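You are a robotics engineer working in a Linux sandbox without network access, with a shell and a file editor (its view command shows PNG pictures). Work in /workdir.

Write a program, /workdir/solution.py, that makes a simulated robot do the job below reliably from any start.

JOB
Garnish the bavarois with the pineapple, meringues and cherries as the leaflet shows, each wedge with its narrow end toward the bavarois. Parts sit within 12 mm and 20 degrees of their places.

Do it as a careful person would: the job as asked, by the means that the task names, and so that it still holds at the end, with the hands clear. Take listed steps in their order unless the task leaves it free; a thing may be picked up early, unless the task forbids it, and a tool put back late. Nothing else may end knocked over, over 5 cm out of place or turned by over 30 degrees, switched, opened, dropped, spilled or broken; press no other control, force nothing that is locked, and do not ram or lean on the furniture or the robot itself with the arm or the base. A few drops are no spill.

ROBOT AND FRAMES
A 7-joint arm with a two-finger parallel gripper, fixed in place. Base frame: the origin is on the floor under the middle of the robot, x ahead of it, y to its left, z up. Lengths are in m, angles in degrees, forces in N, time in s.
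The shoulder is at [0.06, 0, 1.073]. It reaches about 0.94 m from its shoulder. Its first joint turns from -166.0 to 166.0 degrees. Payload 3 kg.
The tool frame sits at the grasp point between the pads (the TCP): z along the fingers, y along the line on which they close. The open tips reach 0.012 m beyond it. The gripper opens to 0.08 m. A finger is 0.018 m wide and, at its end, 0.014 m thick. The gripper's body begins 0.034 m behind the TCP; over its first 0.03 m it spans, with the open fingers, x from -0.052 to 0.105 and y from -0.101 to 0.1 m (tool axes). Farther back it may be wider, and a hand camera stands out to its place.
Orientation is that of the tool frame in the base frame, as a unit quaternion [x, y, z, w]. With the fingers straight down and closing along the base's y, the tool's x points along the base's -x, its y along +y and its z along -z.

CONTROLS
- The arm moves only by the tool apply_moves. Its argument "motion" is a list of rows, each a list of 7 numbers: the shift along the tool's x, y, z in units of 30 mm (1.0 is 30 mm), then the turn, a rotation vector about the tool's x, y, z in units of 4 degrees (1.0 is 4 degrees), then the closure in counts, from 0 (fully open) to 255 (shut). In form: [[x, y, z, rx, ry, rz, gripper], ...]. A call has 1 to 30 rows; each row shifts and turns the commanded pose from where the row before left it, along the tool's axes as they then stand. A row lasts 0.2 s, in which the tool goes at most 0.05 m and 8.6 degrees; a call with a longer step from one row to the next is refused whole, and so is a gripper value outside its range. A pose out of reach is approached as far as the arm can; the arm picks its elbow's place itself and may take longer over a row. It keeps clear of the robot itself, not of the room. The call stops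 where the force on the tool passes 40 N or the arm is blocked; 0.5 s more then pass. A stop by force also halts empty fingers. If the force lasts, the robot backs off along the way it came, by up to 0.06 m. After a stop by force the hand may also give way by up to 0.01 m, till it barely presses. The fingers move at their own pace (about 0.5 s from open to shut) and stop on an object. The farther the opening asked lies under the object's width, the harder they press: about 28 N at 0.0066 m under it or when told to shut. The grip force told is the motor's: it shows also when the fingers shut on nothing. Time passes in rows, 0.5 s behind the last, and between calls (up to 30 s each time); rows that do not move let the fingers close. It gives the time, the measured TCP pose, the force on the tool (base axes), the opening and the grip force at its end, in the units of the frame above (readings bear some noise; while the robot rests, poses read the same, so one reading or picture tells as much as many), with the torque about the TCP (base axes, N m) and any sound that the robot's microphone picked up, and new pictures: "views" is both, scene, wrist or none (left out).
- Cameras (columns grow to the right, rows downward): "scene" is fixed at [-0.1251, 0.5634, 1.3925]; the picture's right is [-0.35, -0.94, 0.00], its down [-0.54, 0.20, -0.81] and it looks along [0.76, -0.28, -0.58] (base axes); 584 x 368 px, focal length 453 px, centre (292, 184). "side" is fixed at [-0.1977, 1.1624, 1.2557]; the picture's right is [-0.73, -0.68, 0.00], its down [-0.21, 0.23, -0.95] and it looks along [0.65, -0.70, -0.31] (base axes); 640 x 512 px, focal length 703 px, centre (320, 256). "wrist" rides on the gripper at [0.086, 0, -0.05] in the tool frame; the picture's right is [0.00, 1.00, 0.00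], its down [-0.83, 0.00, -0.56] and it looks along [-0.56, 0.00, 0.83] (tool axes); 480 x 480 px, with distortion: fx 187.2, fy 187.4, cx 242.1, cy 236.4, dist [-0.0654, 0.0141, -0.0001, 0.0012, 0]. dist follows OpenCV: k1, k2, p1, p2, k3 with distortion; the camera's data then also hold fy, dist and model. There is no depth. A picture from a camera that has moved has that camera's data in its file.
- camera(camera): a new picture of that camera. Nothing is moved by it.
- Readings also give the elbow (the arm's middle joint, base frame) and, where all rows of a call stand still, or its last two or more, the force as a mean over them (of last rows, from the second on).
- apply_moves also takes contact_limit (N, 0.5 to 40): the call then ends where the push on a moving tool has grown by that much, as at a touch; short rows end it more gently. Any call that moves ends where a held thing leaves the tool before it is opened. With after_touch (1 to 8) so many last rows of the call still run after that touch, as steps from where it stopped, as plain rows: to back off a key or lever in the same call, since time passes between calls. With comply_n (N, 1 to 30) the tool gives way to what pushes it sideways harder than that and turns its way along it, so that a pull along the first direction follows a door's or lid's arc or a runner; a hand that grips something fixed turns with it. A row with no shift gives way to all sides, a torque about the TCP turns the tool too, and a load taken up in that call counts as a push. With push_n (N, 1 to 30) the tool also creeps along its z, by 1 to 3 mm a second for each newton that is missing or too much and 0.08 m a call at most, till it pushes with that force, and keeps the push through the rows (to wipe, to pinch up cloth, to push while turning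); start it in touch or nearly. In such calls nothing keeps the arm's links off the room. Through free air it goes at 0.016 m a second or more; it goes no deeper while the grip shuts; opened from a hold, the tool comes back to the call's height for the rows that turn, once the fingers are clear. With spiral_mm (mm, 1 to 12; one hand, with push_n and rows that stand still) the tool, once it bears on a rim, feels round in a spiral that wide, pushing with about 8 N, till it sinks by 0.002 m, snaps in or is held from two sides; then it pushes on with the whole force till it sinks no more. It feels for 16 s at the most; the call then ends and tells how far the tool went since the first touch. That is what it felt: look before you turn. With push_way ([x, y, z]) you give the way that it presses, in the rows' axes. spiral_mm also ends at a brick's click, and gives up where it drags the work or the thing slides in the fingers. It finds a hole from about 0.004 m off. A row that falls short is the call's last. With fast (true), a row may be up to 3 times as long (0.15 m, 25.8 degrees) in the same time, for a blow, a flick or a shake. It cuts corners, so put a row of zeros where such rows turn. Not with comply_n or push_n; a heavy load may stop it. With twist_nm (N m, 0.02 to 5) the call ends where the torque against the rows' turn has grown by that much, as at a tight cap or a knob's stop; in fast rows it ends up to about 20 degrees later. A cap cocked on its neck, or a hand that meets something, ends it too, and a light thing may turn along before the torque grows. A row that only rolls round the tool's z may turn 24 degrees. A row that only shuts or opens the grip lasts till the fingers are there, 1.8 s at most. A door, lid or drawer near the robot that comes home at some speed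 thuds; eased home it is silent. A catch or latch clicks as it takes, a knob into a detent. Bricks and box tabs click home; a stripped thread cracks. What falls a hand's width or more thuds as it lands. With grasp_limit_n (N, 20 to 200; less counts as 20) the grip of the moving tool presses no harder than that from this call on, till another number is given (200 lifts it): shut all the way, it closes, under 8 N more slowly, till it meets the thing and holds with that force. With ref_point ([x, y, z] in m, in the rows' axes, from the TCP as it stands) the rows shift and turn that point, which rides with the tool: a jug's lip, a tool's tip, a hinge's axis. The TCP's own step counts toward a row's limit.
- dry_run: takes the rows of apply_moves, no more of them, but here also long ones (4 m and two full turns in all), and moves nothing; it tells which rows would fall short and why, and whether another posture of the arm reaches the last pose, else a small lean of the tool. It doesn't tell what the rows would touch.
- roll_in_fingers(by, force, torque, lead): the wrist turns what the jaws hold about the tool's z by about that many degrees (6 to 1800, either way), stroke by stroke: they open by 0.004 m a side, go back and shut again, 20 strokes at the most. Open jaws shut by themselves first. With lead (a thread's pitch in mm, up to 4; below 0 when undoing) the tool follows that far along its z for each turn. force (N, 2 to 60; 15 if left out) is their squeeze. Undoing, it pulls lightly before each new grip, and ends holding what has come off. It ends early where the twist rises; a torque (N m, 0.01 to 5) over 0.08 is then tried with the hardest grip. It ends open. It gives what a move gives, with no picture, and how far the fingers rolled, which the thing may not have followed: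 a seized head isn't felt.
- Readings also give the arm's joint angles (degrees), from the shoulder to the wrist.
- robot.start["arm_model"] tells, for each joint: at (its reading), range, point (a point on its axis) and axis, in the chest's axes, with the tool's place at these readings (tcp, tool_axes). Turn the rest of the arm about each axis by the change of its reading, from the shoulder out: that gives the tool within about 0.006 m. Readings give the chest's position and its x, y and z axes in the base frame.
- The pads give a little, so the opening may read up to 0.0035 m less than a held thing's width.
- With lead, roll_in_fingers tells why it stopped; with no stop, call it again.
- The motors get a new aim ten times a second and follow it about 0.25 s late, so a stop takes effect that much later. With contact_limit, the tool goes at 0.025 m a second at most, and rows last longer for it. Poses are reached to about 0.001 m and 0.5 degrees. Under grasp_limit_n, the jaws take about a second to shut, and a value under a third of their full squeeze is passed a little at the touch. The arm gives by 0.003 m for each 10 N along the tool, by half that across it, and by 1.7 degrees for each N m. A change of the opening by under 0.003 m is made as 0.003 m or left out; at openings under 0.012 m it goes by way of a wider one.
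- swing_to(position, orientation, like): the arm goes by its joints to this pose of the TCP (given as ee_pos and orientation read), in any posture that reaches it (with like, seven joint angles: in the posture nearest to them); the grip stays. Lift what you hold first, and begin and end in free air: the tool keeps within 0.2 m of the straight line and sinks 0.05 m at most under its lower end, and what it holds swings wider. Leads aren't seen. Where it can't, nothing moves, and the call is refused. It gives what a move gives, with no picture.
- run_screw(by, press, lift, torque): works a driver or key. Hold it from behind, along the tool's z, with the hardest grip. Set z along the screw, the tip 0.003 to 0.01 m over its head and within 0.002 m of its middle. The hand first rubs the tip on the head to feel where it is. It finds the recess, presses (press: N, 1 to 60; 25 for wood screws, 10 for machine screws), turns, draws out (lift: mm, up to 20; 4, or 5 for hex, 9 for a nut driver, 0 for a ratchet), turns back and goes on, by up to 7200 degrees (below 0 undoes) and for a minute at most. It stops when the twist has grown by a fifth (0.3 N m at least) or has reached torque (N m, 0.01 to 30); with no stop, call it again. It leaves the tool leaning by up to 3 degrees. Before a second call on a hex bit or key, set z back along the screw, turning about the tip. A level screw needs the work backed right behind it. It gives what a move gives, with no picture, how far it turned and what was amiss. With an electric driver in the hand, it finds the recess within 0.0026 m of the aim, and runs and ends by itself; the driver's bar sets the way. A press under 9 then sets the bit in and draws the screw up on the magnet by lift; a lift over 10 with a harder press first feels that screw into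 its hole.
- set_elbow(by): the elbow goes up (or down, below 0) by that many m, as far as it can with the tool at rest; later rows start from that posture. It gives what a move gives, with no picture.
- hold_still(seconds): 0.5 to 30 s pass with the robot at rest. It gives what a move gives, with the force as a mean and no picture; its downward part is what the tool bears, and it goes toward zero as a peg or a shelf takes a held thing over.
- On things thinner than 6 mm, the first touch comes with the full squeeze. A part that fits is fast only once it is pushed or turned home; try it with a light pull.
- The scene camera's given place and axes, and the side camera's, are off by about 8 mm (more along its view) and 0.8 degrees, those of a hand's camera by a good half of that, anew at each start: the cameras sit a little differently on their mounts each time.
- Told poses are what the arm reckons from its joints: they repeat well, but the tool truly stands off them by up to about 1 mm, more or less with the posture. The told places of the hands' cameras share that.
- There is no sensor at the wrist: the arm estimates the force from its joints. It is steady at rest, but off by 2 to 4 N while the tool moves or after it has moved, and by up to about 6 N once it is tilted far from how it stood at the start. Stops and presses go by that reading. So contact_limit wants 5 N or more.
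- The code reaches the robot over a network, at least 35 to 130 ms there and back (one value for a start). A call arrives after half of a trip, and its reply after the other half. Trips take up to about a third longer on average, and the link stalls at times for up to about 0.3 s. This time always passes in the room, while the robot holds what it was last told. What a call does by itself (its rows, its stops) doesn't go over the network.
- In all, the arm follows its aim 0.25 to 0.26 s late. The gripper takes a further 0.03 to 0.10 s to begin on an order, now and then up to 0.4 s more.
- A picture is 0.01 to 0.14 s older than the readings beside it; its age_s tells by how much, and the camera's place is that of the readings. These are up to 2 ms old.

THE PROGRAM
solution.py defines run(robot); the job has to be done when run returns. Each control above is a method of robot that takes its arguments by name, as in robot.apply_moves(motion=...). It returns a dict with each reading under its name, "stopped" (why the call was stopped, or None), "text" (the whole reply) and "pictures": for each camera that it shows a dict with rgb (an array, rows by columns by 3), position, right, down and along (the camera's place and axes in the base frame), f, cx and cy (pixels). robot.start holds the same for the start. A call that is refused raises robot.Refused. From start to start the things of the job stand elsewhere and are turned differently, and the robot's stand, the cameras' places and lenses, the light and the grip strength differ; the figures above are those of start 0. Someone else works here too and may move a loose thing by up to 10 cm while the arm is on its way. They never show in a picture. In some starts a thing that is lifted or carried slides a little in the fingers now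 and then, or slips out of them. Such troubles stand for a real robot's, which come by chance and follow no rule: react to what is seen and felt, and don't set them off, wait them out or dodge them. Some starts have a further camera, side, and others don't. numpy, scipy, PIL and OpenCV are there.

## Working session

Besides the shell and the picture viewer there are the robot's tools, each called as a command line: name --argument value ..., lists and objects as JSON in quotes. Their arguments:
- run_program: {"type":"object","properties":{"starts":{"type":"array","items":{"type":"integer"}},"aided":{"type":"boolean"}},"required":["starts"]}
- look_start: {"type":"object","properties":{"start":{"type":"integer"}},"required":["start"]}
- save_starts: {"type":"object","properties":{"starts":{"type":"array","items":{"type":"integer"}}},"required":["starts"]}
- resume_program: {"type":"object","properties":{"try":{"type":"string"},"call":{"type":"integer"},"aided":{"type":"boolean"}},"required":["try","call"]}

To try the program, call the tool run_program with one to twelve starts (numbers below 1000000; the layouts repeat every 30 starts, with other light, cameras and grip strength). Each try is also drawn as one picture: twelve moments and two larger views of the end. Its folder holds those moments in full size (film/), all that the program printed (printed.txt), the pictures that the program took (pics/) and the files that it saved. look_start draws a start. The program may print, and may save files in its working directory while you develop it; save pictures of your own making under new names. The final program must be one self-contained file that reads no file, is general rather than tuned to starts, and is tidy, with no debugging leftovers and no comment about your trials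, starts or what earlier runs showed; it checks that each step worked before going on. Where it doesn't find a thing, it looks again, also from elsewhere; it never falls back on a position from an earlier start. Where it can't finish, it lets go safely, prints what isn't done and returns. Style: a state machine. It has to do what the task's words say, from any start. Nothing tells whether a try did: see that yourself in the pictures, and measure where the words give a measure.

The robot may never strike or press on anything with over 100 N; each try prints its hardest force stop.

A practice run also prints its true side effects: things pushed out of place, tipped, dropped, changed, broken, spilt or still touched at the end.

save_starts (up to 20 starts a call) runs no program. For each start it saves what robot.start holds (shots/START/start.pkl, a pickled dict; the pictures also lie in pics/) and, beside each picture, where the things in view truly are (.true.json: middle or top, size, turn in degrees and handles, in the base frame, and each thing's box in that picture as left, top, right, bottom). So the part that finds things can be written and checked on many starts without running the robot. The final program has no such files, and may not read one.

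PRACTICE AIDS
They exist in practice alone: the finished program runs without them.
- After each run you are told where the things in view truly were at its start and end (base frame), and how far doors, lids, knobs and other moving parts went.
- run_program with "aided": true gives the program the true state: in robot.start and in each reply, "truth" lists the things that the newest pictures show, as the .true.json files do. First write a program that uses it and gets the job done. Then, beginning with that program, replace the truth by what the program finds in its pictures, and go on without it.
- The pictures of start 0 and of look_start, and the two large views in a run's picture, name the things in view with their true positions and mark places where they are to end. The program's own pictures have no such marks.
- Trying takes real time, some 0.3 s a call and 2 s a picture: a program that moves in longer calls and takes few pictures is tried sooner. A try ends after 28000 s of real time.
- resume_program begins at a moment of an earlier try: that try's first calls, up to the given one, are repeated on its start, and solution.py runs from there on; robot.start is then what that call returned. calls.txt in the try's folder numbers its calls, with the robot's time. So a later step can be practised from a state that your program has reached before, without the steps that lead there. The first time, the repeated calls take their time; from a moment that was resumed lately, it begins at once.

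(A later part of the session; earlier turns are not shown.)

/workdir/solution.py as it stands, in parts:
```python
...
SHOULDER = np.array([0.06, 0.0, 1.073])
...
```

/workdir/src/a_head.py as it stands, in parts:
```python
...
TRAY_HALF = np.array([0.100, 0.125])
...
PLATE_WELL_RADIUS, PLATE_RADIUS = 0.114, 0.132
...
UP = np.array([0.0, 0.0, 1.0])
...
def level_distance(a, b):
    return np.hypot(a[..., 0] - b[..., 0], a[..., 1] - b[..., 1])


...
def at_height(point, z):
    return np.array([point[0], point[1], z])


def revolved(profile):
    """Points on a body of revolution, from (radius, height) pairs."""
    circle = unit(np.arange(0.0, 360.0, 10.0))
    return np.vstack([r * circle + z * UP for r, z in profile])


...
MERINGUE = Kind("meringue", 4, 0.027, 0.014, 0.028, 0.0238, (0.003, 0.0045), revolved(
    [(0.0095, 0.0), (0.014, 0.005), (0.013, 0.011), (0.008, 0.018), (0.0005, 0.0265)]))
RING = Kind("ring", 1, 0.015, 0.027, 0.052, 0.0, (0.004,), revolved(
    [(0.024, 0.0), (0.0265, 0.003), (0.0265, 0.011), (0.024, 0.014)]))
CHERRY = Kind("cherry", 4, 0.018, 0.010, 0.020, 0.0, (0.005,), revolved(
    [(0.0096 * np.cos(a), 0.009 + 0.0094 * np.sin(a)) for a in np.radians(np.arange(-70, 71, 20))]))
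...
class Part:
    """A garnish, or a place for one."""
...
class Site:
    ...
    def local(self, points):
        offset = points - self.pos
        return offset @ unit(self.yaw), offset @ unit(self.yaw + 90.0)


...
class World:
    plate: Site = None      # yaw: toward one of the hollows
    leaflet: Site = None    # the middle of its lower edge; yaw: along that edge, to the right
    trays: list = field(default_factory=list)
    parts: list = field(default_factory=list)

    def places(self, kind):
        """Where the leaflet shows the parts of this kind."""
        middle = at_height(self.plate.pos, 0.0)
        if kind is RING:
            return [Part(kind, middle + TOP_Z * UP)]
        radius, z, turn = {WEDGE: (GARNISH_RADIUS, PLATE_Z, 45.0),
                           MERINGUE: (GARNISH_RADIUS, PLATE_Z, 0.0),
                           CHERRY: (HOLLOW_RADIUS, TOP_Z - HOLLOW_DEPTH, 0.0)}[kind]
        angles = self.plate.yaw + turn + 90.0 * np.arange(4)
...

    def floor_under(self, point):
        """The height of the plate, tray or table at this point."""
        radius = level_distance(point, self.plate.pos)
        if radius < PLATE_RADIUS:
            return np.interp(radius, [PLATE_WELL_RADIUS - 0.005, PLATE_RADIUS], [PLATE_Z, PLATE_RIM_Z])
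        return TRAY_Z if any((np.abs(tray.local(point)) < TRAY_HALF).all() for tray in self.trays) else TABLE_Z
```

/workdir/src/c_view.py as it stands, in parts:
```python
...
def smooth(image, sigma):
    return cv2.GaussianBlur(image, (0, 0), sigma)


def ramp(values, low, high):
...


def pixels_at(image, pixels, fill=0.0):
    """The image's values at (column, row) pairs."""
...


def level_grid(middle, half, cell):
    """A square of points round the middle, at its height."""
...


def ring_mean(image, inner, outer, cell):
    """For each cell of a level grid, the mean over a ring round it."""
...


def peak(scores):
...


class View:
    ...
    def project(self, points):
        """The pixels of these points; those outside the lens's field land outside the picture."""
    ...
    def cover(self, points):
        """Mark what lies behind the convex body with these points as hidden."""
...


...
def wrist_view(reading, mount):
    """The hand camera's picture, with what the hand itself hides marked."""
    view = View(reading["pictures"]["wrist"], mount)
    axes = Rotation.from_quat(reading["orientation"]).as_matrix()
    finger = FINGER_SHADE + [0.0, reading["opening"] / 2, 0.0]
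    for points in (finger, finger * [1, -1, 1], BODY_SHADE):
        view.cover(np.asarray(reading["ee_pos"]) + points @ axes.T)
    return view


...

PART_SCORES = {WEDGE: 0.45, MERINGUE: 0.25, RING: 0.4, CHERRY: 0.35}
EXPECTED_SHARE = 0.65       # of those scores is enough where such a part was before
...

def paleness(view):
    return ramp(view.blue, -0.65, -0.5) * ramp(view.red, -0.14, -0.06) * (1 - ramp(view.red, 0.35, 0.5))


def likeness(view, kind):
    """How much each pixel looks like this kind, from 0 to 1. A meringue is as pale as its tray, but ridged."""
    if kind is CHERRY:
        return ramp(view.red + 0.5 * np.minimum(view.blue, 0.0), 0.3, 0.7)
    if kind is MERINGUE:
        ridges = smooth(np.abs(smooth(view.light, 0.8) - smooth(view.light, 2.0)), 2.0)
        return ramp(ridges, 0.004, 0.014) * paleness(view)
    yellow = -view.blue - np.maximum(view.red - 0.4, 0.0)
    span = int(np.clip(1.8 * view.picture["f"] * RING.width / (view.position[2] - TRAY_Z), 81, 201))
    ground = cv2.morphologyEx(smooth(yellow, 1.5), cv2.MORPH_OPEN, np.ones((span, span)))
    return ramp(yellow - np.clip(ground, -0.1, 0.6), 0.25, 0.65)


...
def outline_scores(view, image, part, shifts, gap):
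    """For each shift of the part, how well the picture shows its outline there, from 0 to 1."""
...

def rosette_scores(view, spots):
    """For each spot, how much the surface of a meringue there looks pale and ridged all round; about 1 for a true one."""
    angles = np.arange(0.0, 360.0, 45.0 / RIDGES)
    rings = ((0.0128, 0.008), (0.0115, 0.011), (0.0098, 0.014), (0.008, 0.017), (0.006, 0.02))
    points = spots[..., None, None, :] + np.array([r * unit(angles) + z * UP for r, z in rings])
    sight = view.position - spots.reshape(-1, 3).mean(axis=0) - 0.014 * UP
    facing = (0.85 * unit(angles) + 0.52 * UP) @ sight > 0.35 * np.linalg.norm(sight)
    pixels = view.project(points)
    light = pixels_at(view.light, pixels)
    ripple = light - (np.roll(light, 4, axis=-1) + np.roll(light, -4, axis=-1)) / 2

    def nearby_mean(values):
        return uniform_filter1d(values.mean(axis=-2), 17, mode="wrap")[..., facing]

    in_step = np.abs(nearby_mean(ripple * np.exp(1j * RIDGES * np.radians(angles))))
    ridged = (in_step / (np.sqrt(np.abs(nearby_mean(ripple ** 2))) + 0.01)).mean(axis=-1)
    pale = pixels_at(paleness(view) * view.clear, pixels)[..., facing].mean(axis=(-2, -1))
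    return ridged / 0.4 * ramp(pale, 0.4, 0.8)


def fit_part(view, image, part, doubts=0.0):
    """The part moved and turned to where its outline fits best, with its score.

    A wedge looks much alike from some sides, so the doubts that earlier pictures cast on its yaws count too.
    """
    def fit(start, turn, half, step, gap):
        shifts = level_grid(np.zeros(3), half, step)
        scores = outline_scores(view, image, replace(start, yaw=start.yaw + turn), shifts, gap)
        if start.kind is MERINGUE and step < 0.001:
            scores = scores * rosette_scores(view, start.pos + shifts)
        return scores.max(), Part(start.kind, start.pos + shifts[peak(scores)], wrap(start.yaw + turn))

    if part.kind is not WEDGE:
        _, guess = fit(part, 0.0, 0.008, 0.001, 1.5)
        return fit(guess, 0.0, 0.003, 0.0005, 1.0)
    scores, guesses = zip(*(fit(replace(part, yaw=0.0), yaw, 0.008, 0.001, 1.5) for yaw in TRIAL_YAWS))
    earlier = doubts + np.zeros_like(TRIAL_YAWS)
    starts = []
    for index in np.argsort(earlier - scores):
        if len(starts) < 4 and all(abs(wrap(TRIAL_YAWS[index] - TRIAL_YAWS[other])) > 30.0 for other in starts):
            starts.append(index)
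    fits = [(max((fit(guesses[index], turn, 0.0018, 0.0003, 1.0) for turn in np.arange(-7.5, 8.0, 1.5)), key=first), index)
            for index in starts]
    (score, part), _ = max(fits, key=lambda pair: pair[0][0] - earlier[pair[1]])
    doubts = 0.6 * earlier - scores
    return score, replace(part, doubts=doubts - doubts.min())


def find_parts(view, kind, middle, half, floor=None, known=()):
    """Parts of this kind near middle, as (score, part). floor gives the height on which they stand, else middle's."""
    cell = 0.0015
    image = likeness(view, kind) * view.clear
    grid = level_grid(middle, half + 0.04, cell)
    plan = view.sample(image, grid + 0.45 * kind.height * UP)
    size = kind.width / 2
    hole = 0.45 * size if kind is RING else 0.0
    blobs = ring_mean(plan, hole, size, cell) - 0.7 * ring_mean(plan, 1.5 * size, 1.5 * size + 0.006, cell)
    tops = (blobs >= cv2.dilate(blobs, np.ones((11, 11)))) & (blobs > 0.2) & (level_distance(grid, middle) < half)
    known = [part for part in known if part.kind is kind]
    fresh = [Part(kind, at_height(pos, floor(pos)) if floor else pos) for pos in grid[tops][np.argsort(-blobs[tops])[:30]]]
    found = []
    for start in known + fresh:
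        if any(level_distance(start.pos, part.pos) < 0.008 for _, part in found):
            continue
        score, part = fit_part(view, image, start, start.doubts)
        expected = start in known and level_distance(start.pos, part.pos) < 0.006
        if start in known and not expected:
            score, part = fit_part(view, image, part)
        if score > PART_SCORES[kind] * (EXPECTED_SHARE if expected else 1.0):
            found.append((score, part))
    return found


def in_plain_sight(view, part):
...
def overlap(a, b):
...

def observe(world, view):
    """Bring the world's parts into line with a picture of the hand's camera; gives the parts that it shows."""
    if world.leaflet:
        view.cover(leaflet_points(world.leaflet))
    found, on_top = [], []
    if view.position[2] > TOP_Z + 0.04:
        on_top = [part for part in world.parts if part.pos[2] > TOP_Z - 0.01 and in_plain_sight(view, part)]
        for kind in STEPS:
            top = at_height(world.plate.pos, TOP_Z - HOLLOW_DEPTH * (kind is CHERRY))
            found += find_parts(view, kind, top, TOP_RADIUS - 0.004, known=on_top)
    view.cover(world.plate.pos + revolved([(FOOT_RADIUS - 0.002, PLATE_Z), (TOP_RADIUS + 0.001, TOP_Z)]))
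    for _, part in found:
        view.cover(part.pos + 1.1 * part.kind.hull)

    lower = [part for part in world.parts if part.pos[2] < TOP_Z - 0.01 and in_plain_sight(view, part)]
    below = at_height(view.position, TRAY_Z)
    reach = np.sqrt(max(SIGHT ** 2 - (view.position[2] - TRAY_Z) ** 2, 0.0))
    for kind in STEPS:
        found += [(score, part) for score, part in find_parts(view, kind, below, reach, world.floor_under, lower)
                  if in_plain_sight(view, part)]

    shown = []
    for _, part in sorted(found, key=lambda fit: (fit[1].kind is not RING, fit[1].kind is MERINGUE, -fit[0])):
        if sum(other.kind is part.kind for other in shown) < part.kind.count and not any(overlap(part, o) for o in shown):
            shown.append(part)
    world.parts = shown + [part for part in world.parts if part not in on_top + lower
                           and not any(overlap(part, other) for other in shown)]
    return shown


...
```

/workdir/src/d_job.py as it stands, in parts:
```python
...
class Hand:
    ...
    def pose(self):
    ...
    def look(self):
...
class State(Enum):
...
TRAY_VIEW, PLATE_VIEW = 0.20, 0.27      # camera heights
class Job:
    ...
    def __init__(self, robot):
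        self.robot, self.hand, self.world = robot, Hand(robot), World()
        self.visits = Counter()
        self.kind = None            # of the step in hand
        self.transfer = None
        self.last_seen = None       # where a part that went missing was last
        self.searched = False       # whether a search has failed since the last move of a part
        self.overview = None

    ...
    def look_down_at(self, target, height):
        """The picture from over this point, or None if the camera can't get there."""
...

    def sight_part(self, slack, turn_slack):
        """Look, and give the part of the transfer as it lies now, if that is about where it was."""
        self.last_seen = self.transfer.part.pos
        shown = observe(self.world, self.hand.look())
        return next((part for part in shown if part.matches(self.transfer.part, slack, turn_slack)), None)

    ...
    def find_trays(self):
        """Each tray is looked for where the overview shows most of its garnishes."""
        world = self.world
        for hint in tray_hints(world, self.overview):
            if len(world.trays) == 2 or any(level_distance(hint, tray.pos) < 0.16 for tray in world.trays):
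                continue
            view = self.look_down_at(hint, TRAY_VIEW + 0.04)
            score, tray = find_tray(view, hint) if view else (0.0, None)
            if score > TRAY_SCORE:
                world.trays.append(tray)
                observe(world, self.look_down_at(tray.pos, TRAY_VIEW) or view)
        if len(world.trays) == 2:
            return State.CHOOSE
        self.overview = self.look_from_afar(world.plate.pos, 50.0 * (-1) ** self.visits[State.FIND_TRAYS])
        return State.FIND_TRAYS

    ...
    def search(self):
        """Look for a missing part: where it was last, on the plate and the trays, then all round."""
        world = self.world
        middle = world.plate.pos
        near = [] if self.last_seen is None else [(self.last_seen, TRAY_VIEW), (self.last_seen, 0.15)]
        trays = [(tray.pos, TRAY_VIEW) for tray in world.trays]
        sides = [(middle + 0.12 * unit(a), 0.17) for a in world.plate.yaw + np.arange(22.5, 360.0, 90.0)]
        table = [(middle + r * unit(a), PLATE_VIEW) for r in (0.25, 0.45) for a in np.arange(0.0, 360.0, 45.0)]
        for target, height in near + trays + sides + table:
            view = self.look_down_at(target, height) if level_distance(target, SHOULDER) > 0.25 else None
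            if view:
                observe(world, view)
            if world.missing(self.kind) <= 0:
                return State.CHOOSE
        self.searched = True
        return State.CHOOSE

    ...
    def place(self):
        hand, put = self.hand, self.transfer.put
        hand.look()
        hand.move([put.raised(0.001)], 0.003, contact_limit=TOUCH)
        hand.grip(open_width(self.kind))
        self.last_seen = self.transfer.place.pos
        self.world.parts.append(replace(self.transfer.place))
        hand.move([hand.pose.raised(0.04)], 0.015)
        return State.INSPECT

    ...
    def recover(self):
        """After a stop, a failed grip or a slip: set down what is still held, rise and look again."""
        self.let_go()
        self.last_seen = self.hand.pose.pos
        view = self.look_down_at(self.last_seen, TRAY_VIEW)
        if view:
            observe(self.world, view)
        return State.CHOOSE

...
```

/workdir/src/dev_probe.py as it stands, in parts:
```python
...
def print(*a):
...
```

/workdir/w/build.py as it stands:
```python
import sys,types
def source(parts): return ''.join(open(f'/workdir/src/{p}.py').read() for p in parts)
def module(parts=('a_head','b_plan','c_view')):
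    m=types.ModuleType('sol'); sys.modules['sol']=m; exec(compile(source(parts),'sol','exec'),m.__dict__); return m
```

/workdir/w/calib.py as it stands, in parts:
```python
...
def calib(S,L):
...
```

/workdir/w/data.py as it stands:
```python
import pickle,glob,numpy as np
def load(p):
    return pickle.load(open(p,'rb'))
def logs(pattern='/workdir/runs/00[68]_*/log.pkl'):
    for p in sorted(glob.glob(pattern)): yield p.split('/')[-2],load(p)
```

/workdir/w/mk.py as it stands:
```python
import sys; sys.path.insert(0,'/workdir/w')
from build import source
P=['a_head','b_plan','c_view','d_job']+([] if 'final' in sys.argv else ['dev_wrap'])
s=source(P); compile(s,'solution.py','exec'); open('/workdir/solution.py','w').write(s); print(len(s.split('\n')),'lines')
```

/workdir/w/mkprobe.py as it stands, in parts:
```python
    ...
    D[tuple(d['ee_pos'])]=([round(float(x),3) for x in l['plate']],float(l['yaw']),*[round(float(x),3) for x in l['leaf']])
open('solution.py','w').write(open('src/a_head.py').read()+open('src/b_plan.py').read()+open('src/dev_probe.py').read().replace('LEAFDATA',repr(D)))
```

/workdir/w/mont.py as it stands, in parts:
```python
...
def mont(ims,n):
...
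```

View /tmp/m.png

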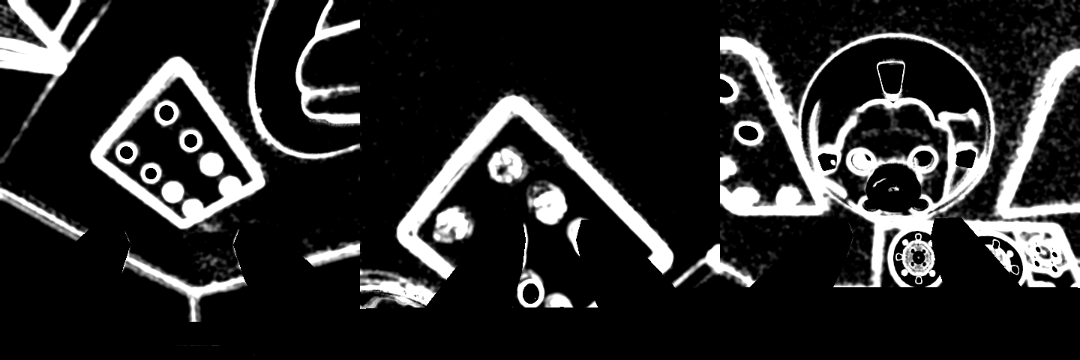

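```bash
cd /workdir && python3 - <<'EOF'
p='src/c_view.py'; s=open(p).read()
old=s[s.index('def paleness'):s.index('    yellow = -view.blue - np.maximum')]
s=s.replace(old,'''def likeness(view, kind):
    """How much each pixel has this kind's colour, from 0 to 1. A meringue shares its pale one with the trays."""
    if kind is CHERRY:
        return ramp(view.red + 0.5 * np.minimum(view.blue, 0.0), 0.3, 0.7)
    if kind is MERINGUE:
        return ramp(view.blue, -0.65, -0.5) * ramp(view.red, -0.14, -0.06) * (1 - ramp(view.red, 0.35, 0.5))
''')
s=s.replace('def rosette_scores(view, spots):','def rosette_scores(view, image, spots):').replace('pixels_at(paleness(view) * view.clear, pixels)','pixels_at(image, pixels)').replace('rosette_scores(view, start.pos','rosette_scores(view, image, start.pos')
old=s[s.index('def find_parts'):s.index('    found = []\n    for start in known')]
s=s.replace(old,'''def likely_spots(view, image, kind, middle, half):
    """Where parts of this kind may stand near middle: patches of their colour, or of edges that run all ways."""
    cell, size = 0.0015, kind.width / 2
    grid = level_grid(middle, half + 0.04, cell)
    pixels = view.project(grid + 0.45 * kind.height * UP)
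    plan = pixels_at(image, pixels)
    if kind is MERINGUE:
        slopes = np.gradient(pixels_at(view.light, pixels))
        x, y = slopes * cv2.erode(plan, np.ones((3, 3))) / np.maximum(np.hypot(*slopes), 0.03)
        xx, xy, yy = (ring_mean(product, 0.0, 1.15 * size, cell) for product in (x * x, x * y, y * y))
        scores = xx + yy - np.hypot(xx - yy, 2 * xy)
    else:
        hole = 0.45 * size if kind is RING else 0.0
        scores = ring_mean(plan, hole, size, cell) - 0.7 * ring_mean(plan, 1.5 * size, 1.5 * size + 0.006, cell)
    tops = (scores >= cv2.dilate(scores, np.ones((11, 11)))) & (scores > 0.2) & (level_distance(grid, middle) < half)
    return grid[tops][np.argsort(-scores[tops])[:24]]


def find_parts(view, kind, middle, half, floor=None, known=()):
    """Parts of this kind near middle, as (score, part). floor gives the height on which they stand, else middle's."""
    image = likeness(view, kind) * view.clear
    known = [part for part in known if part.kind is kind]
    fresh = [Part(kind, at_height(pos, floor(pos)) if floor else pos) for pos in likely_spots(view, image, kind, middle, half)]
''')
open(p,'w').write(s)
EOF
time X="PART_SCORES[MERINGUE]=0.17" python3 w/t_fp.py '/workdir/runs/00[68]_*/log.pkl' tray,hover,check,away
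```

```text
cherry    true   n 130 [0.37 0.42 0.74 0.92 0.95 0.97 0.98]
meringue  false  n  47 [0.17 0.17 0.17 0.19 0.2  0.24 0.26]
meringue  miss   n  10 [0. 0. 0. 0. 0. 0. 0.]
meringue  true   n  74 [0.17 0.23 0.32 0.42 0.52 0.65 0.69]
ring      false  n   1 [0.73 0.73 0.73 0.73 0.73 0.73 0.73]
ring      miss   n   1 [0. 0. 0. 0. 0. 0. 0.]
ring      true   n  35 [0.41 0.49 0.66 0.77 0.81 0.92 0.94]
wedge     miss   n   1 [0. 0. 0. 0. 0. 0. 0.]
wedge     true   n 102 [0.47 0.56 0.65 0.73 0.81 0.91 0.95]
real	1m1.783s
user	1m42.536s
sys	0m3.866s
```

View /tmp/m.png

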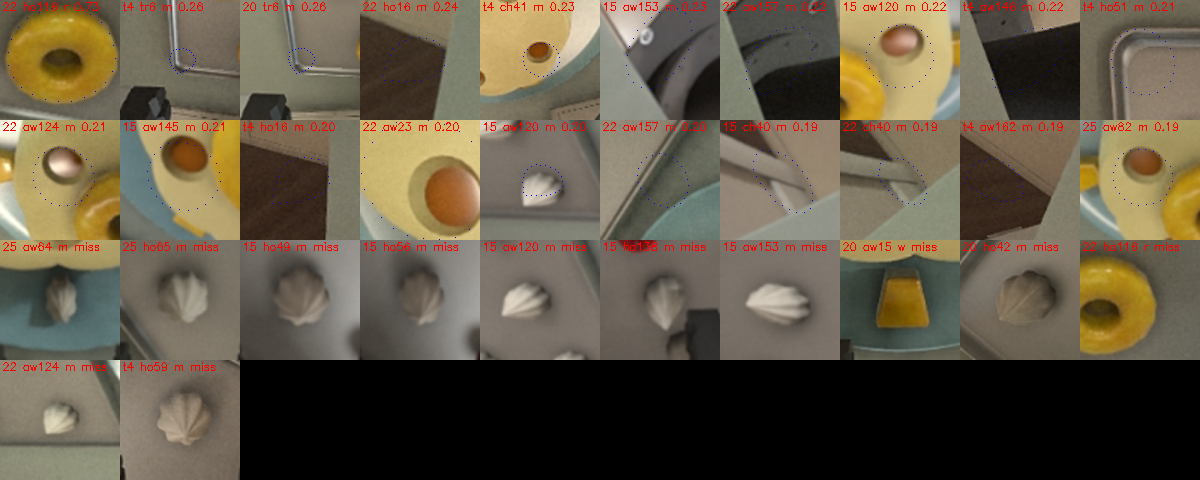

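```bash
cd /workdir && cat > /tmp/q.py <<'EOF'
import sys; sys.path.insert(0,'/workdir/w')
from data import *; from build import *; from calib import calib
import cv2
S=module(); ims=[]
for run,i in (('008_start15',49),('008_start20',42),('008_start22',124),('008_start4',59),('006_start25',65),('008_start15',153)):
    L=load(f'/workdir/runs/{run}/log.pkl'); mount,site,e=calib(S,L); r=L[i][1]; v=S.wrist_view(r,mount); im=S.likeness(v,S.MERINGUE)*v.clear
    for th in r['truth']:
        if th['name']!='meringue' or th['foot_top_z'][0]>0.746: continue
        c=S.at_height(th['centre'],0.744)
        if not S.in_plain_sight(v,S.Part(S.MERINGUE,c)): continue
        sc,p=S.fit_part(v,im,S.Part(S.MERINGUE,c)); F=S.find_parts(v,S.MERINGUE,c,0.02)
        print(run,'from truth %.2f'%sc,(1000*(p.pos-c)).round(1),(1000*(S.likely_spots(v,im,S.MERINGUE,c,0.025)-c))[:,:2].round().tolist(),[(round(float(s),2)) for s,q in F])
EOF
python3 /tmp/q.py
```

```text
008_start15 from truth 0.33 [0.5 1.  0. ] [[1.0, -2.0]] [0.33]
008_start15 from truth 0.35 [0. 0. 0.] [[4.0, -6.0]] [0.35]
008_start15 from truth 0.54 [ 0.  -0.5  0. ] [[13.0, 5.0]] []
008_start20 from truth 0.34 [ 1.  -0.5  0. ] [[3.0, -4.0]] [0.34]
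008_start20 from truth 0.40 [-1.  -0.5  0. ] [[13.0, -3.0]] []
008_start20 from truth 0.54 [ 1.5 -1.5  0. ] [[6.0, 7.0]] [0.54]
008_start22 from truth 0.52 [2.  0.5 0. ] [[-13.0, -13.0], [9.0, 12.0]] [0.51]
008_start4 from truth 0.52 [1.  0.5 0. ] [[-3.0, 15.0]] []
006_start25 from truth 0.45 [-1.  0.  0.] [[-9.0, -13.0]] []
008_start15 from truth 0.65 [0.  1.5 0. ] [[-18.0, 0.0], [7.0, 8.0]] [0.33, 0.65]
008_start15 from truth 0.39 [0.  3.5 0. ] [[-18.0, 3.0]] []
```

```bash
cd /workdir && python3 - <<'EOF'
p='src/c_view.py'; s=open(p).read()
s=s.replace("if start.kind is MERINGUE and step < 0.001:","if start.kind is MERINGUE:")
s=s.replace('''        _, guess = fit(part, 0.0, 0.008, 0.001, 1.5)
        return fit(guess, 0.0, 0.003, 0.0005, 1.0)
''','''        _, guess = fit(part, 0.0, 0.015, 0.0015, 1.5)
        return fit(guess, 0.0, 0.002, 0.0004, 1.0)
''')
s=s.replace("ring_mean(product, 0.0, 1.15 * size, cell) for product in","smooth(term, 0.7 * size / cell) for term in")
s=s.replace("np.argsort(-scores[tops])[:24]","np.argsort(-scores[tops])[:20]")
s=s.replace('''                  if in_plain_sight(view, part)]

    shown''','''                  if in_plain_sight(view, part) and not (kind is MERINGUE and world.on_rim(part.pos))]

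    shown''')
open(p,'w').write(s)
p='src/a_head.py'; s=open(p).read()
s=s.replace('''    def floor_under(''','''    def on_rim(self, point):
        return any(abs((np.abs(tray.local(point)) - TRAY_HALF).max() + 0.003) < 0.011 for tray in self.trays)

    def floor_under(''')
open(p,'w').write(s)
EOF
time X="PART_SCORES[MERINGUE]=0.17" python3 w/t_fp.py '/workdir/runs/00[68]_*/log.pkl' tray,hover,check,away;  python3 w/t_parts.py '/workdir/runs/00[68]_*/log.pkl' hover,tray | grep -v wedge;  X="PART_SCORES[MERINGUE]=0.17" python3 w/t_fp.py '/workdir/runs/008_start2*/log.pkl' tray,hover,check,away >/dev/null
```

```text
cherry    true   n 130 [0.37 0.42 0.75 0.92 0.95 0.97 0.97]
meringue  false  n  52 [0.17 0.17 0.18 0.19 0.21 0.24 0.26]
meringue  miss   n   3 [0. 0. 0. 0. 0. 0. 0.]
meringue  true   n  82 [0.22 0.29 0.38 0.47 0.54 0.64 0.7 ]
ring      false  n   1 [0.75 0.75 0.75 0.75 0.75 0.75 0.75]
ring      miss   n   1 [0. 0. 0. 0. 0. 0. 0.]
ring      true   n  35 [0.41 0.49 0.66 0.77 0.81 0.91 0.94]
wedge     miss   n   1 [0. 0. 0. 0. 0. 0. 0.]
wedge     true   n 102 [0.47 0.56 0.65 0.73 0.81 0.91 0.95]
cherry    away   n  16 miss  0 score min 0.45 med 0.72  err med 1.0 p90 1.8 max 2.5  yaw med 0.0 max 0.0
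cherry    hover  n  16 miss  0 score min 0.88 med 0.93  err med 0.9 p90 1.5 max 2.6  yaw med 0.0 max 0.0
cherry    tray   n  20 miss  0 score min 0.96 med 0.97  err med 1.4 p90 2.1 max 2.1  yaw med 0.0 max 0.0
meringue  away   n  11 miss  4 score min 0.28 med 0.41  err med 1.2 p90 3.3 max 4.0  yaw med 0.0 max 0.0
meringue  hover  n  17 miss  0 score min 0.27 med 0.51  err med 1.1 p90 1.7 max 2.4  yaw med 0.0 max 0.0
meringue  tray   n  20 miss  0 score min 0.38 med 0.51  err med 1.5 p90 2.1 max 2.6  yaw med 0.0 max 0.0
ring      away   n   5 miss  0 score min 0.66 med 0.68  err med 1.1 p90 1.5 max 1.6  yaw med 0.0 max 0.0
ring      hover  n   5 miss  0 score min 0.49 med 0.61  err med 1.6 p90 2.5 max 3.0  yaw med 0.0 max 0.0
ring      tray   n   5 miss  0 score min 0.87 med 0.92  err med 1.5 p90 3.0 max 3.7  yaw med 0.0 max 0.0
real	1m12.478s
user	1m59.567s
sys	0m3.369s
```

```bash
cd /workdir && python3 - <<'EOF'
p='src/c_view.py'; s=open(p).read()
s=s.replace("MERINGUE: 0.25","MERINGUE: 0.28")
s=s.replace('''    world.parts = shown + [part for part in world.parts if part not in on_top + lower
                           and not any(overlap(part, other) for other in shown)]
''','''    unseen = [part for part in world.parts if not any(overlap(part, other) for other in shown)]
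    world.parts = shown + [part for part in unseen if part not in on_top + lower]
    world.traces += [part for part in unseen if part in on_top + lower]
''')
open(p,'w').write(s)
p='src/a_head.py'; s=open(p).read()
s=s.replace('''    parts: list = field(default_factory=list)
''','''    parts: list = field(default_factory=list)
    traces: list = field(default_factory=list)      # where parts were when they went missing
''')
open(p,'w').write(s)
p='src/d_job.py'; s=open(p).read()
s=s.replace("        self.last_seen = None       # where a part that went missing was last\n","")
s=s.replace("        self.last_seen = self.transfer.part.pos\n","")
s=s.replace('''        near = [] if self.last_seen is None else [(self.last_seen, TRAY_VIEW), (self.last_seen, 0.15)]
''','''        traces = [part.pos for part in reversed(world.traces) if part.kind is self.kind][:3]
        near = [(pos, height) for height in (TRAY_VIEW, 0.15) for pos in traces]
''')
s=s.replace('''        self.last_seen = self.transfer.place.pos
''','')
s=s.replace('''        world = self.world
        view = self.look_down_at(world.plate.pos, PLATE_VIEW)
''','''        world, place = self.world, self.transfer.place
        if level_distance(place.pos, world.plate.pos) > PLATE_RADIUS:
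            self.survey(place.pos, TRAY_VIEW)
            return State.CHOOSE
        view = self.look_down_at(world.plate.pos, PLATE_VIEW) or self.hand.look()
''')
s=s.replace('''        observe(world, view)
        if level_distance(self.last_seen, world.plate.pos) > PLATE_RADIUS:
            observe(world, self.look_down_at(self.last_seen, TRAY_VIEW) or view)
        return State.CHOOSE
''','''        observe(world, view)
        return State.CHOOSE
''')
s=s.replace('''        self.last_seen = self.hand.pose.pos
        view = self.look_down_at(self.last_seen, TRAY_VIEW)
        if view:
            observe(self.world, view)
''','''        self.world.traces.append(Part(self.kind, self.hand.pose.pos))
        self.survey(self.hand.pose.pos, TRAY_VIEW)
''')
s=s.replace('''            view = self.look_down_at(target, height) if level_distance(target, SHOULDER) > 0.25 else None
            if view:
                observe(world, view)
''','''            if level_distance(target, SHOULDER) > 0.25:
                self.survey(target, height)
''')
s=s.replace('''                observe(world, self.look_down_at(tray.pos, TRAY_VIEW) or view)
''','''                self.survey(tray.pos, TRAY_VIEW)
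''')
s=s.replace('''    def sight_part(''','''    def survey(self, target, height):
        view = self.look_down_at(target, height)
        if view:
            observe(self.world, view)

    def sight_part(''')
open(p,'w').write(s)
EOF
python3 w/mk.py && grep -n last_seen solution.py
```

```text
1273 lines
```

run_program --starts '[0]' --aided true

```text
start 0: the program ran to its end; ended at 387 s after 178 calls; force stops 0; side effects: none; picture: runs/015_start0/film.png
truly, at the start (base frame, m): pineapple ring middle [0.448, 0.523, 0.751], turned -28.0 degrees; pineapple wedge middle [0.418, 0.369, 0.752], turned -8.0 degrees; meringue middle [0.921, 0.074, 0.757], turned -35.0 degrees; cocktail cherry middle [0.853, -0.024, 0.753], turned -35.0 degrees; pineapple wedge middle [0.338, 0.411, 0.752], turned 72.0 degrees; meringue middle [0.848, 0.125, 0.757], turned -35.0 degrees; cocktail cherry middle [0.779, 0.028, 0.753], turned -35.0 degrees; pineapple wedge middle [0.451, 0.433, 0.752], turned 177.0 degrees; meringue middle [0.886, 0.023, 0.757], turned -35.0 degrees; cocktail cherry middle [0.823, -0.067, 0.753], turned -35.0 degrees; pineapple wedge middle [0.372, 0.475, 0.752], turned -88.0 degrees; meringue middle [0.812, 0.075, 0.757], turned -35.0 degrees; cocktail cherry middle [0.749, -0.016, 0.753], turned -35.0 degrees; bavarois middle [0.624, 0.249, 0.779], turned -45.0 degrees
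truly, at the end (base frame, m): pineapple ring middle [0.448, 0.523, 0.751], turned -28.0 degrees; pineapple wedge middle [0.695, 0.179, 0.756], turned -46.0 degrees; meringue middle [0.921, 0.074, 0.757], turned -35.0 degrees; cocktail cherry middle [0.853, -0.024, 0.753], turned -35.0 degrees; pineapple wedge middle [0.554, 0.318, 0.756], turned 133.0 degrees; meringue middle [0.848, 0.125, 0.757], turned -35.0 degrees; cocktail cherry middle [0.779, 0.028, 0.753], turned -35.0 degrees; pineapple wedge middle [0.691, 0.317, 0.756], turned 46.0 degrees; meringue middle [0.886, 0.023, 0.757], turned -35.0 degrees; cocktail cherry middle [0.823, -0.067, 0.753], turned -35.0 degrees; pineapple wedge middle [0.372, 0.475, 0.752], turned -88.0 degrees; meringue middle [0.812, 0.075, 0.757], turned -35.0 degrees; cocktail cherry middle [0.749, -0.016, 0.753], turned -35.0 degrees; bavarois middle [0.624, 0.249, 0.779], turned -45.0 degrees; baking tray middle [0.413, 0.456, 0.746], turned -28.0 degrees; baking tray middle [0.836, 0.03, 0.746], turned -35.0 degrees
Not done; still to be placed: 2 of 4 (wedge), 4 of 4 (meringue), 1 of 1 (ring), 4 of 4 (cherry).
```

```bash
cd /workdir; cut -c1-200 runs/015_start0/dev.txt | head -70; wc -l runs/015_start0/dev.txt
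```

```text
    3    1 find_pla> measure_ 
   23    3 measure_> find_tra mount [-1.9  1.2 -5.3] [-0.14  0.2   0.17]
   40   11 find_tra> choose    n 4414
   40   19 choose  > approach wedge [0.337 0.411 0.744] -> [0.554 0.319 0.748] cost 0.36 lean 20 h 16.4 turn 18 102
   48   19 approach> align    err [ 0.5 -0.4] y-3 n 4514
   50   21 align   > grasp    err [ 0.3 -0.4] y-3 n 4514
   56   23 grasp   > carry    open 24.2/16.5 rel [-1.6  0.9  9.1] tilt 1
   59   26 carry   > place    open 24.2/16.1 rel [-2.   0.2  9.1] tilt 1
   64   27 place   > inspect  
   66   31 inspect > choose   placed [-0.4 -0.6] y-2 n 4514
   66   33 choose  > approach wedge [0.417 0.37  0.744] -> [0.693 0.18  0.748] cost 0.45 lean 20 h 16.4 turn -53 -60
   74   33 approach> align    err [ 1.2 -0.2] y-2 n 4414
   76   35 align   > grasp    err [ 1.2 -0.3] y0 n 4414
   82   37 grasp   > carry    open 23.6/16.3 rel [-1.6 -0.4  8.9] tilt 0
   85   40 carry   > place    open 22.6/16.5 rel [-3.7 -0.4  8.3] tilt 3
   90   41 place   > inspect  
   93   45 inspect > choose   placed [ 1.7 -1.4] y-1 n 4414
   93   47 choose  > approach wedge [0.451 0.433 0.744] -> [0.693 0.319 0.748] cost 0.63 lean 15 h 15.9 turn 130 18
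  102   47 approach> align    err [1.1 0.1] y-2 n 4414
  104   50 align   > grasp    err [0.6 0.5] y-0 n 4414
  110   52 grasp   > carry    open 24.5/16.5 rel [1.1 0.2 8.9] tilt 0
  115   55 carry   > place    open 24.5/16.7 rel [0.9 0.1 9.6] tilt 1
  120   56 place   > inspect  
  122   60 inspect > choose   placed [-2. -2.] y1 n 3414
  122   62 choose  > search   
  127   62 search  > choose    n 4414
  127   64 choose  > approach wedge [0.693 0.32  0.748] -> [0.436 0.406 0.744] cost 1.58 lean 15 h 18.9 turn 5 75
  135   64 approach> choose   err [-2.1 -2.8] y104 n 4414
  135   66 choose  > approach wedge [0.693 0.32  0.748] -> [0.436 0.406 0.744] cost 1.58 lean 15 h 18.9 turn 5 75
  139   66 approach> choose   err [-2.1 -2.8] y104 n 4414
  139   68 choose  > approach wedge [0.693 0.32  0.748] -> [0.436 0.406 0.744] cost 1.58 lean 15 h 18.9 turn 5 75
  144   68 approach> choose   err [-2.1 -2.8] y104 n 4414
  144   70 choose  > approach wedge [0.693 0.32  0.748] -> [0.436 0.406 0.744] cost 1.58 lean 15 h 18.9 turn 5 75
  149   70 approach> choose   err [-2.1 -2.8] y104 n 4414
  149   72 choose  > approach wedge [0.693 0.32  0.748] -> [0.436 0.406 0.744] cost 1.58 lean 15 h 18.9 turn 5 75
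  154   72 approach> choose   err [-2.1 -2.8] y104 n 4414
  154   74 choose  > approach wedge [0.693 0.32  0.748] -> [0.436 0.406 0.744] cost 1.58 lean 15 h 18.9 turn 5 75
  159   74 approach> choose   err [-2.1 -2.8] y104 n 4414
  159   76 choose  > approach wedge [0.693 0.32  0.748] -> [0.436 0.406 0.744] cost 1.58 lean 15 h 18.9 turn 5 75
  163   76 approach> choose   err [-2.1 -2.8] y104 n 4414
  163   78 choose  > approach wedge [0.693 0.32  0.748] -> [0.436 0.406 0.744] cost 1.58 lean 15 h 18.9 turn 5 75
  168   78 approach> choose   err [-2.1 -2.8] y104 n 4414
  168   80 choose  > approach wedge [0.693 0.32  0.748] -> [0.436 0.406 0.744] cost 1.58 lean 15 h 18.9 turn 5 75
  172   80 approach> choose   err [-2.1 -2.8] y104 n 4414
  172   82 choose  > approach wedge [0.693 0.32  0.748] -> [0.436 0.406 0.744] cost 1.58 lean 15 h 18.9 turn 5 75
  176   82 approach> choose   err [-2.1 -2.8] y104 n 4414
  176   84 choose  > approach wedge [0.693 0.32  0.748] -> [0.436 0.406 0.744] cost 1.58 lean 15 h 18.9 turn 5 75
  180   84 approach> choose   err [-2.1 -2.8] y104 n 4414
  180   86 choose  > approach wedge [0.693 0.32  0.748] -> [0.436 0.406 0.744] cost 1.58 lean 15 h 18.9 turn 5 75
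  185   86 approach> choose   err [-2.1 -2.8] y104 n 4414
  185   88 choose  > approach wedge [0.693 0.32  0.748] -> [0.436 0.406 0.744] cost 1.58 lean 15 h 18.9 turn 5 75
  189   88 approach> choose   err [-2.1 -2.8] y104 n 4414
  189   90 choose  > approach wedge [0.693 0.32  0.748] -> [0.436 0.406 0.744] cost 1.58 lean 15 h 18.9 turn 5 75
  194   90 approach> choose   err [-2.1 -2.8] y104 n 4414
  194   92 choose  > approach wedge [0.693 0.32  0.748] -> [0.436 0.406 0.744] cost 1.58 lean 15 h 18.9 turn 5 75
  198   92 approach> choose   err [-2.1 -2.8] y104 n 4414
  198   94 choose  > approach wedge [0.693 0.32  0.748] -> [0.436 0.406 0.744] cost 1.58 lean 15 h 18.9 turn 5 75
  202   94 approach> choose   err [-2.1 -2.8] y104 n 4414
  202   96 choose  > approach wedge [0.693 0.32  0.748] -> [0.436 0.406 0.744] cost 1.58 lean 15 h 18.9 turn 5 75
  207   96 approach> choose   err [-2.1 -2.8] y104 n 4414
  207   98 choose  > approach wedge [0.693 0.32  0.748] -> [0.436 0.406 0.744] cost 1.58 lean 15 h 18.9 turn 5 75
  211   98 approach> choose   err [-2.1 -2.8] y104 n 4414
  211  100 choose  > approach wedge [0.693 0.32  0.748] -> [0.436 0.406 0.744] cost 1.58 lean 15 h 18.9 turn 5 75
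  216  100 approach> choose   err [-2.1 -2.8] y104 n 4414
  216  102 choose  > approach wedge [0.693 0.32  0.748] -> [0.436 0.406 0.744] cost 1.58 lean 15 h 18.9 turn 5 75
  220  102 approach> choose   err [-2.1 -2.8] y104 n 4414
  220  104 choose  > approach wedge [0.693 0.32  0.748] -> [0.436 0.406 0.744] cost 1.58 lean 15 h 18.9 turn 5 75
  225  104 approach> choose   err [-2.1 -2.8] y104 n 4414
  225  106 choose  > approach wedge [0.693 0.32  0.748] -> [0.436 0.406 0.744] cost 1.58 lean 15 h 18.9 turn 5 75
  229  106 approach> choose   err [-2.1 -2.8] y104 n 4414
142 runs/015_start0/dev.txt
```

```bash
cd /workdir && cat > w/show.py <<'EOF'
# show.py run idx... : wrist pictures of a log (full or crop round x,y,z with -c)
import sys; sys.path.insert(0,'/workdir/w')
from data import *; from build import *; from calib import calib; from mont import mont
import cv2
a=sys.argv[1:]; c=None
if '-c' in a: i=a.index('-c'); c=np.array(eval(a[i+1])); del a[i:i+2]
L=load(glob.glob(f'/workdir/runs/{a[0]}*/log.pkl')[0]); S=module(); mount=calib(S,L)[0]; ims=[]
for i in map(int,a[1:]):
    while not L[i][1].get('pictures'): i+=1
    t,r=L[i]; v=S.wrist_view(r,mount); im=v.picture['rgb'].copy()
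    if c is not None:
        m=v.project(c); h=0.04*187/np.linalg.norm(c-v.position)
        im=cv2.warpAffine(im,np.array([[h/120,0,m[0]-h],[0,h/120,m[1]-h]]),(240,240),flags=cv2.INTER_CUBIC|cv2.WARP_INVERSE_MAP)
    else: im=cv2.resize(im,(400,400),interpolation=cv2.INTER_AREA)
    cv2.putText(im,'%d %s'%(i,t),(2,12),0,0.45,(255,0,0)); ims.append(im)
cv2.imwrite('/tmp/m.png',mont(ims,min(len(ims),5 if c is not None else 3))[...,::-1])
EOF
python3 w/show.py 015 60 62 64 && cp /tmp/m.png /tmp/m1.png && python3 w/show.py 015 60 62 64 -c '(0.691,0.317,0.756)' && python3 -c "
import cv2,numpy as np
a,b=cv2.imread('/tmp/m1.png'),cv2.imread('/tmp/m.png'); b=np.pad(b,((0,0),(0,a.shape[1]-b.shape[1]),(0,0))); cv2.imwrite('/tmp/m.png',np.vstack([a,b]))"
```

```text
(no output)
```

View /tmp/m.png

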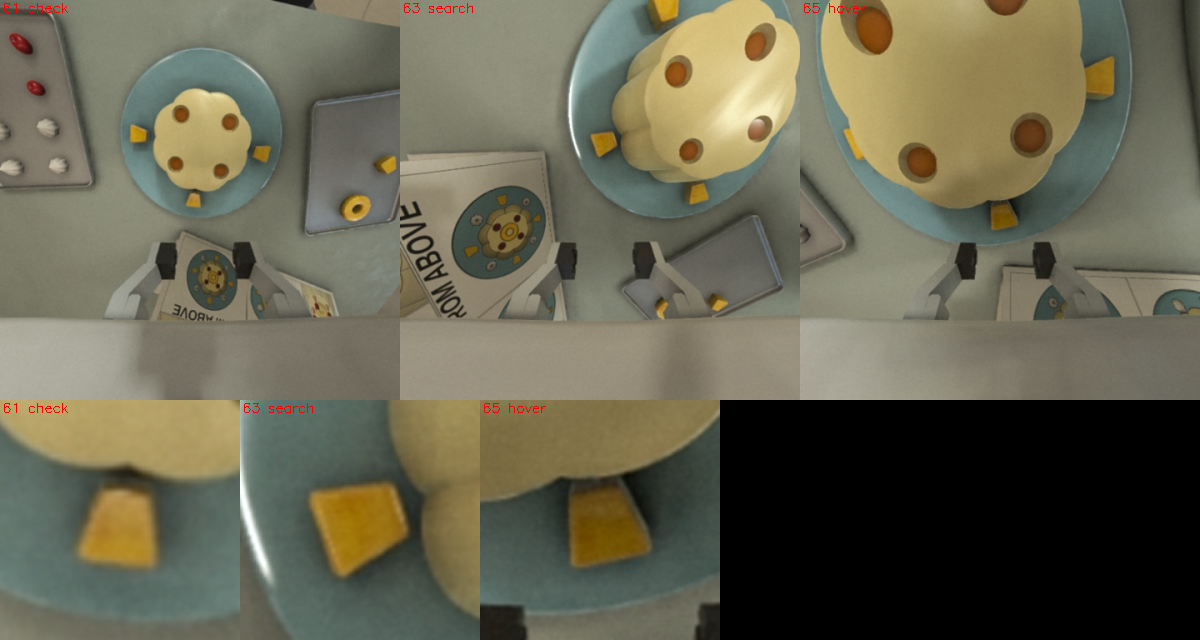

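```bash
cd /workdir && cat > w/t_wedge.py <<'EOF'
import sys,os; sys.path.insert(0,'/workdir/w')
from data import *; from build import *; from calib import calib; from mont import mont
import cv2,collections
from multiprocessing import Pool
S=module(); cv2.setNumThreads(1); UP=S.UP; W=S.WEDGE
COR=np.array([(0.011,0.0122,0),(-0.011,0.0067,0),(-0.011,-0.0067,0),(0.011,-0.0122,0)])
FR=np.linspace(0.06,0.94,9)[:,None]
def sides(view,image,part,shifts,gap,lam=0.0,pen=0.0):
    c=part.pos+COR@S.Rotation.from_euler('z',part.yaw,degrees=True).as_matrix().T; d=np.roll(c,-1,0)-c
    foot=c[:,None]+FR*d[:,None]; out=np.cross(d,UP); vis=((view.position-c)*out).sum(-1)>0
    mid=part.pos+0.008*UP; sh=(view.project(mid+shifts)-view.project(mid))[...,None,None,:]
    top,bot=view.project(foot+0.016*UP),view.project(foot)
    n=view.project(foot+0.016*UP+0.05*out[:,None])-top; t=top[:,-1:]-top[:,:1]; L=np.linalg.norm(t,axis=-1,keepdims=True); t=t/L
    n=n-(n*t).sum(-1,keepdims=True)*t; n/=np.linalg.norm(n,axis=-1,keepdims=True)
    at=lambda ch,px,o:S.pixels_at(ch,px+sh+o*n)
    step=lambda px:sum(at(image,px,-o)-at(image,px,o) for o in(gap,2*gap))/2
    a=step(top).mean(-1); b=(step(bot)*at(image,top,-gap))
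    if lam: b=b*(1-lam+lam*np.tanh(np.abs(at(view.light,top,-1.3)-at(view.light,top,1.3))/0.08))
    b=b.mean(-1)
    s=np.where(vis,np.maximum(a*(1-pen),b),a)
    return (s*L[:,0,0]).sum(-1)/L.sum()
M={'hull':S.outline_scores,'sides':sides,'sides_l':lambda *a:sides(*a,lam=0.4),'sides_p':lambda *a:sides(*a,pen=0.15),
   'both':lambda *a:(sides(*a)+S.outline_scores(*a))/2,'both_l':lambda *a:(2*sides(*a,lam=0.4)+S.outline_scores(*a))/3}
def one(path):
    L=load(path); name=path.split('/')[-2]; mount,site,e=calib(S,L); rec=[]; seen=set()
    for i,(t,r) in enumerate(L):
        if not r.get('pictures') or t not in('tray','hover','near','check','search','away'): continue
        v=S.wrist_view(r,mount); v.cover(site.pos+S.revolved([(0.079,0.748),(0.062,0.818)])); im=None
        for th in r['truth']:
            if th['name']!='pineapple wedge' or th['tilt']>5: continue
            c=S.at_height(th['centre'],th['foot_top_z'][0]); key=tuple(np.round(v.position-c,2))
            if key in seen or c[2]>0.75 or not S.in_plain_sight(v,S.Part(W,c,th['yaw'])): continue
            if t in('hover','near','away') and S.level_distance(c,np.array(r['ee_pos']))>0.03: continue
            seen.add(key)
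            if im is None: im=S.likeness(v,W)*v.clear
            G=S.level_grid(np.zeros(3),0.006,0.00075); res={}
            Y=np.r_[np.arange(-10,11,2.5),np.arange(40,321,5)]
            for m,f in M.items():
                sc=[f(v,im,S.Part(W,c,th['yaw']+y),G,1.0) for y in Y]; mx=np.array([s.max() for s in sc]); k=mx[:9].argmax()
                res[m]=(mx[k],mx[k]-mx[9:].max(),1000*np.linalg.norm(G[S.peak(sc[k])]),abs(Y[k]))
            rec.append((name,i,t,res))
    return rec
if __name__=='__main__':
    R=sum(Pool(2).map(one,sorted(sum((glob.glob(f'/workdir/runs/{p}*/log.pkl') for p in sys.argv[1:]),[]))),[]); print(len(R))
    for m in M:
        a=np.array([r[3][m] for r in R]); print('%-8s score'%m,np.percentile(a[:,0],[0,5,50]).round(2),'margin',np.sort(a[:,1])[:6].round(2),np.percentile(a[:,1],[10,50]).round(2),'err',np.percentile(a[:,2],[50,90,100]).round(1),'yaw',np.percentile(a[:,3],[50,90,100]))
EOF
time python3 w/t_wedge.py 015 008
```

```text
58
hull     score [0.5  0.57 0.74] margin [-0.09 -0.07 -0.06 -0.02 -0.01  0.  ] [0.01 0.1 ] err [1.5 2.7 6.5] yaw [0.  2.5 5. ]
sides    score [0.49 0.56 0.75] margin [-0.08 -0.04 -0.02 -0.01 -0.    0.01] [0.01 0.09] err [1.5 2.8 8. ] yaw [0.  2.5 2.5]
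sides_l  score [0.49 0.54 0.71] margin [-0.08 -0.05 -0.03 -0.02 -0.02 -0.01] [-0.01  0.07] err [1.5 2.7 8. ] yaw [0.  2.5 2.5]
sides_p  score [0.49 0.56 0.75] margin [-0.08 -0.07 -0.04 -0.01 -0.01  0.01] [0.01 0.1 ] err [1.5 2.7 3.8] yaw [0.  2.5 2.5]
both     score [0.48 0.56 0.74] margin [-0.08 -0.08 -0.05 -0.01 -0.01 -0.  ] [0.01 0.09] err [1.3 2.7 3.8] yaw [0.  2.5 5. ]
both_l   score [0.49 0.54 0.71] margin [-0.08 -0.08 -0.05 -0.03 -0.02 -0.01] [-0.    0.08] err [1.3 2.7 8. ] yaw [0.  2.5 5. ]
real	0m32.317s
user	0m53.978s
sys	0m0.421s
```

```bash
cd /workdir && python3 - <<'EOF'
s=open('w/t_wedge.py').read()
s=s.replace("            rec.append((name,i,t,res))","""            m=v.project(c+0.008*UP); h=0.025*187/np.linalg.norm(c-v.position); A=np.array([[h/60,0,m[0]-h],[0,h/60,m[1]-h]])
            a,b=(cv2.warpAffine(x,A,(120,120),flags=cv2.INTER_CUBIC|cv2.WARP_INVERSE_MAP) for x in(v.picture['rgb'],np.repeat((255*im).astype(np.uint8)[...,None],3,2)))
            for q in v.project(c+W.hull@S.Rotation.from_euler('z',th['yaw'],degrees=True).as_matrix().T): cv2.circle(b,tuple(np.round((q-m+h)*60/h).astype(int)),1,(255,0,0))
            cv2.putText(a,'%s %s %.2f'%(name[-2:],t[:2],res[K][1]),(2,10),0,0.4,(255,0,0))
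            rec.append((name,i,t,res,np.vstack([a,b])))""")
s=s.replace("def one(path)","K=os.environ.get('K','hull')\ndef one(path)")
s+="    cv2.imwrite('/tmp/m.png',mont([r[4] for r in sorted(R,key=lambda r:r[3][K][1])[:20]],10)[...,::-1])\n"
open('w/t_wedge.py','w').write(s)
EOF
python3 w/t_wedge.py 015 008 >/dev/null
```

```text
(no output)
```

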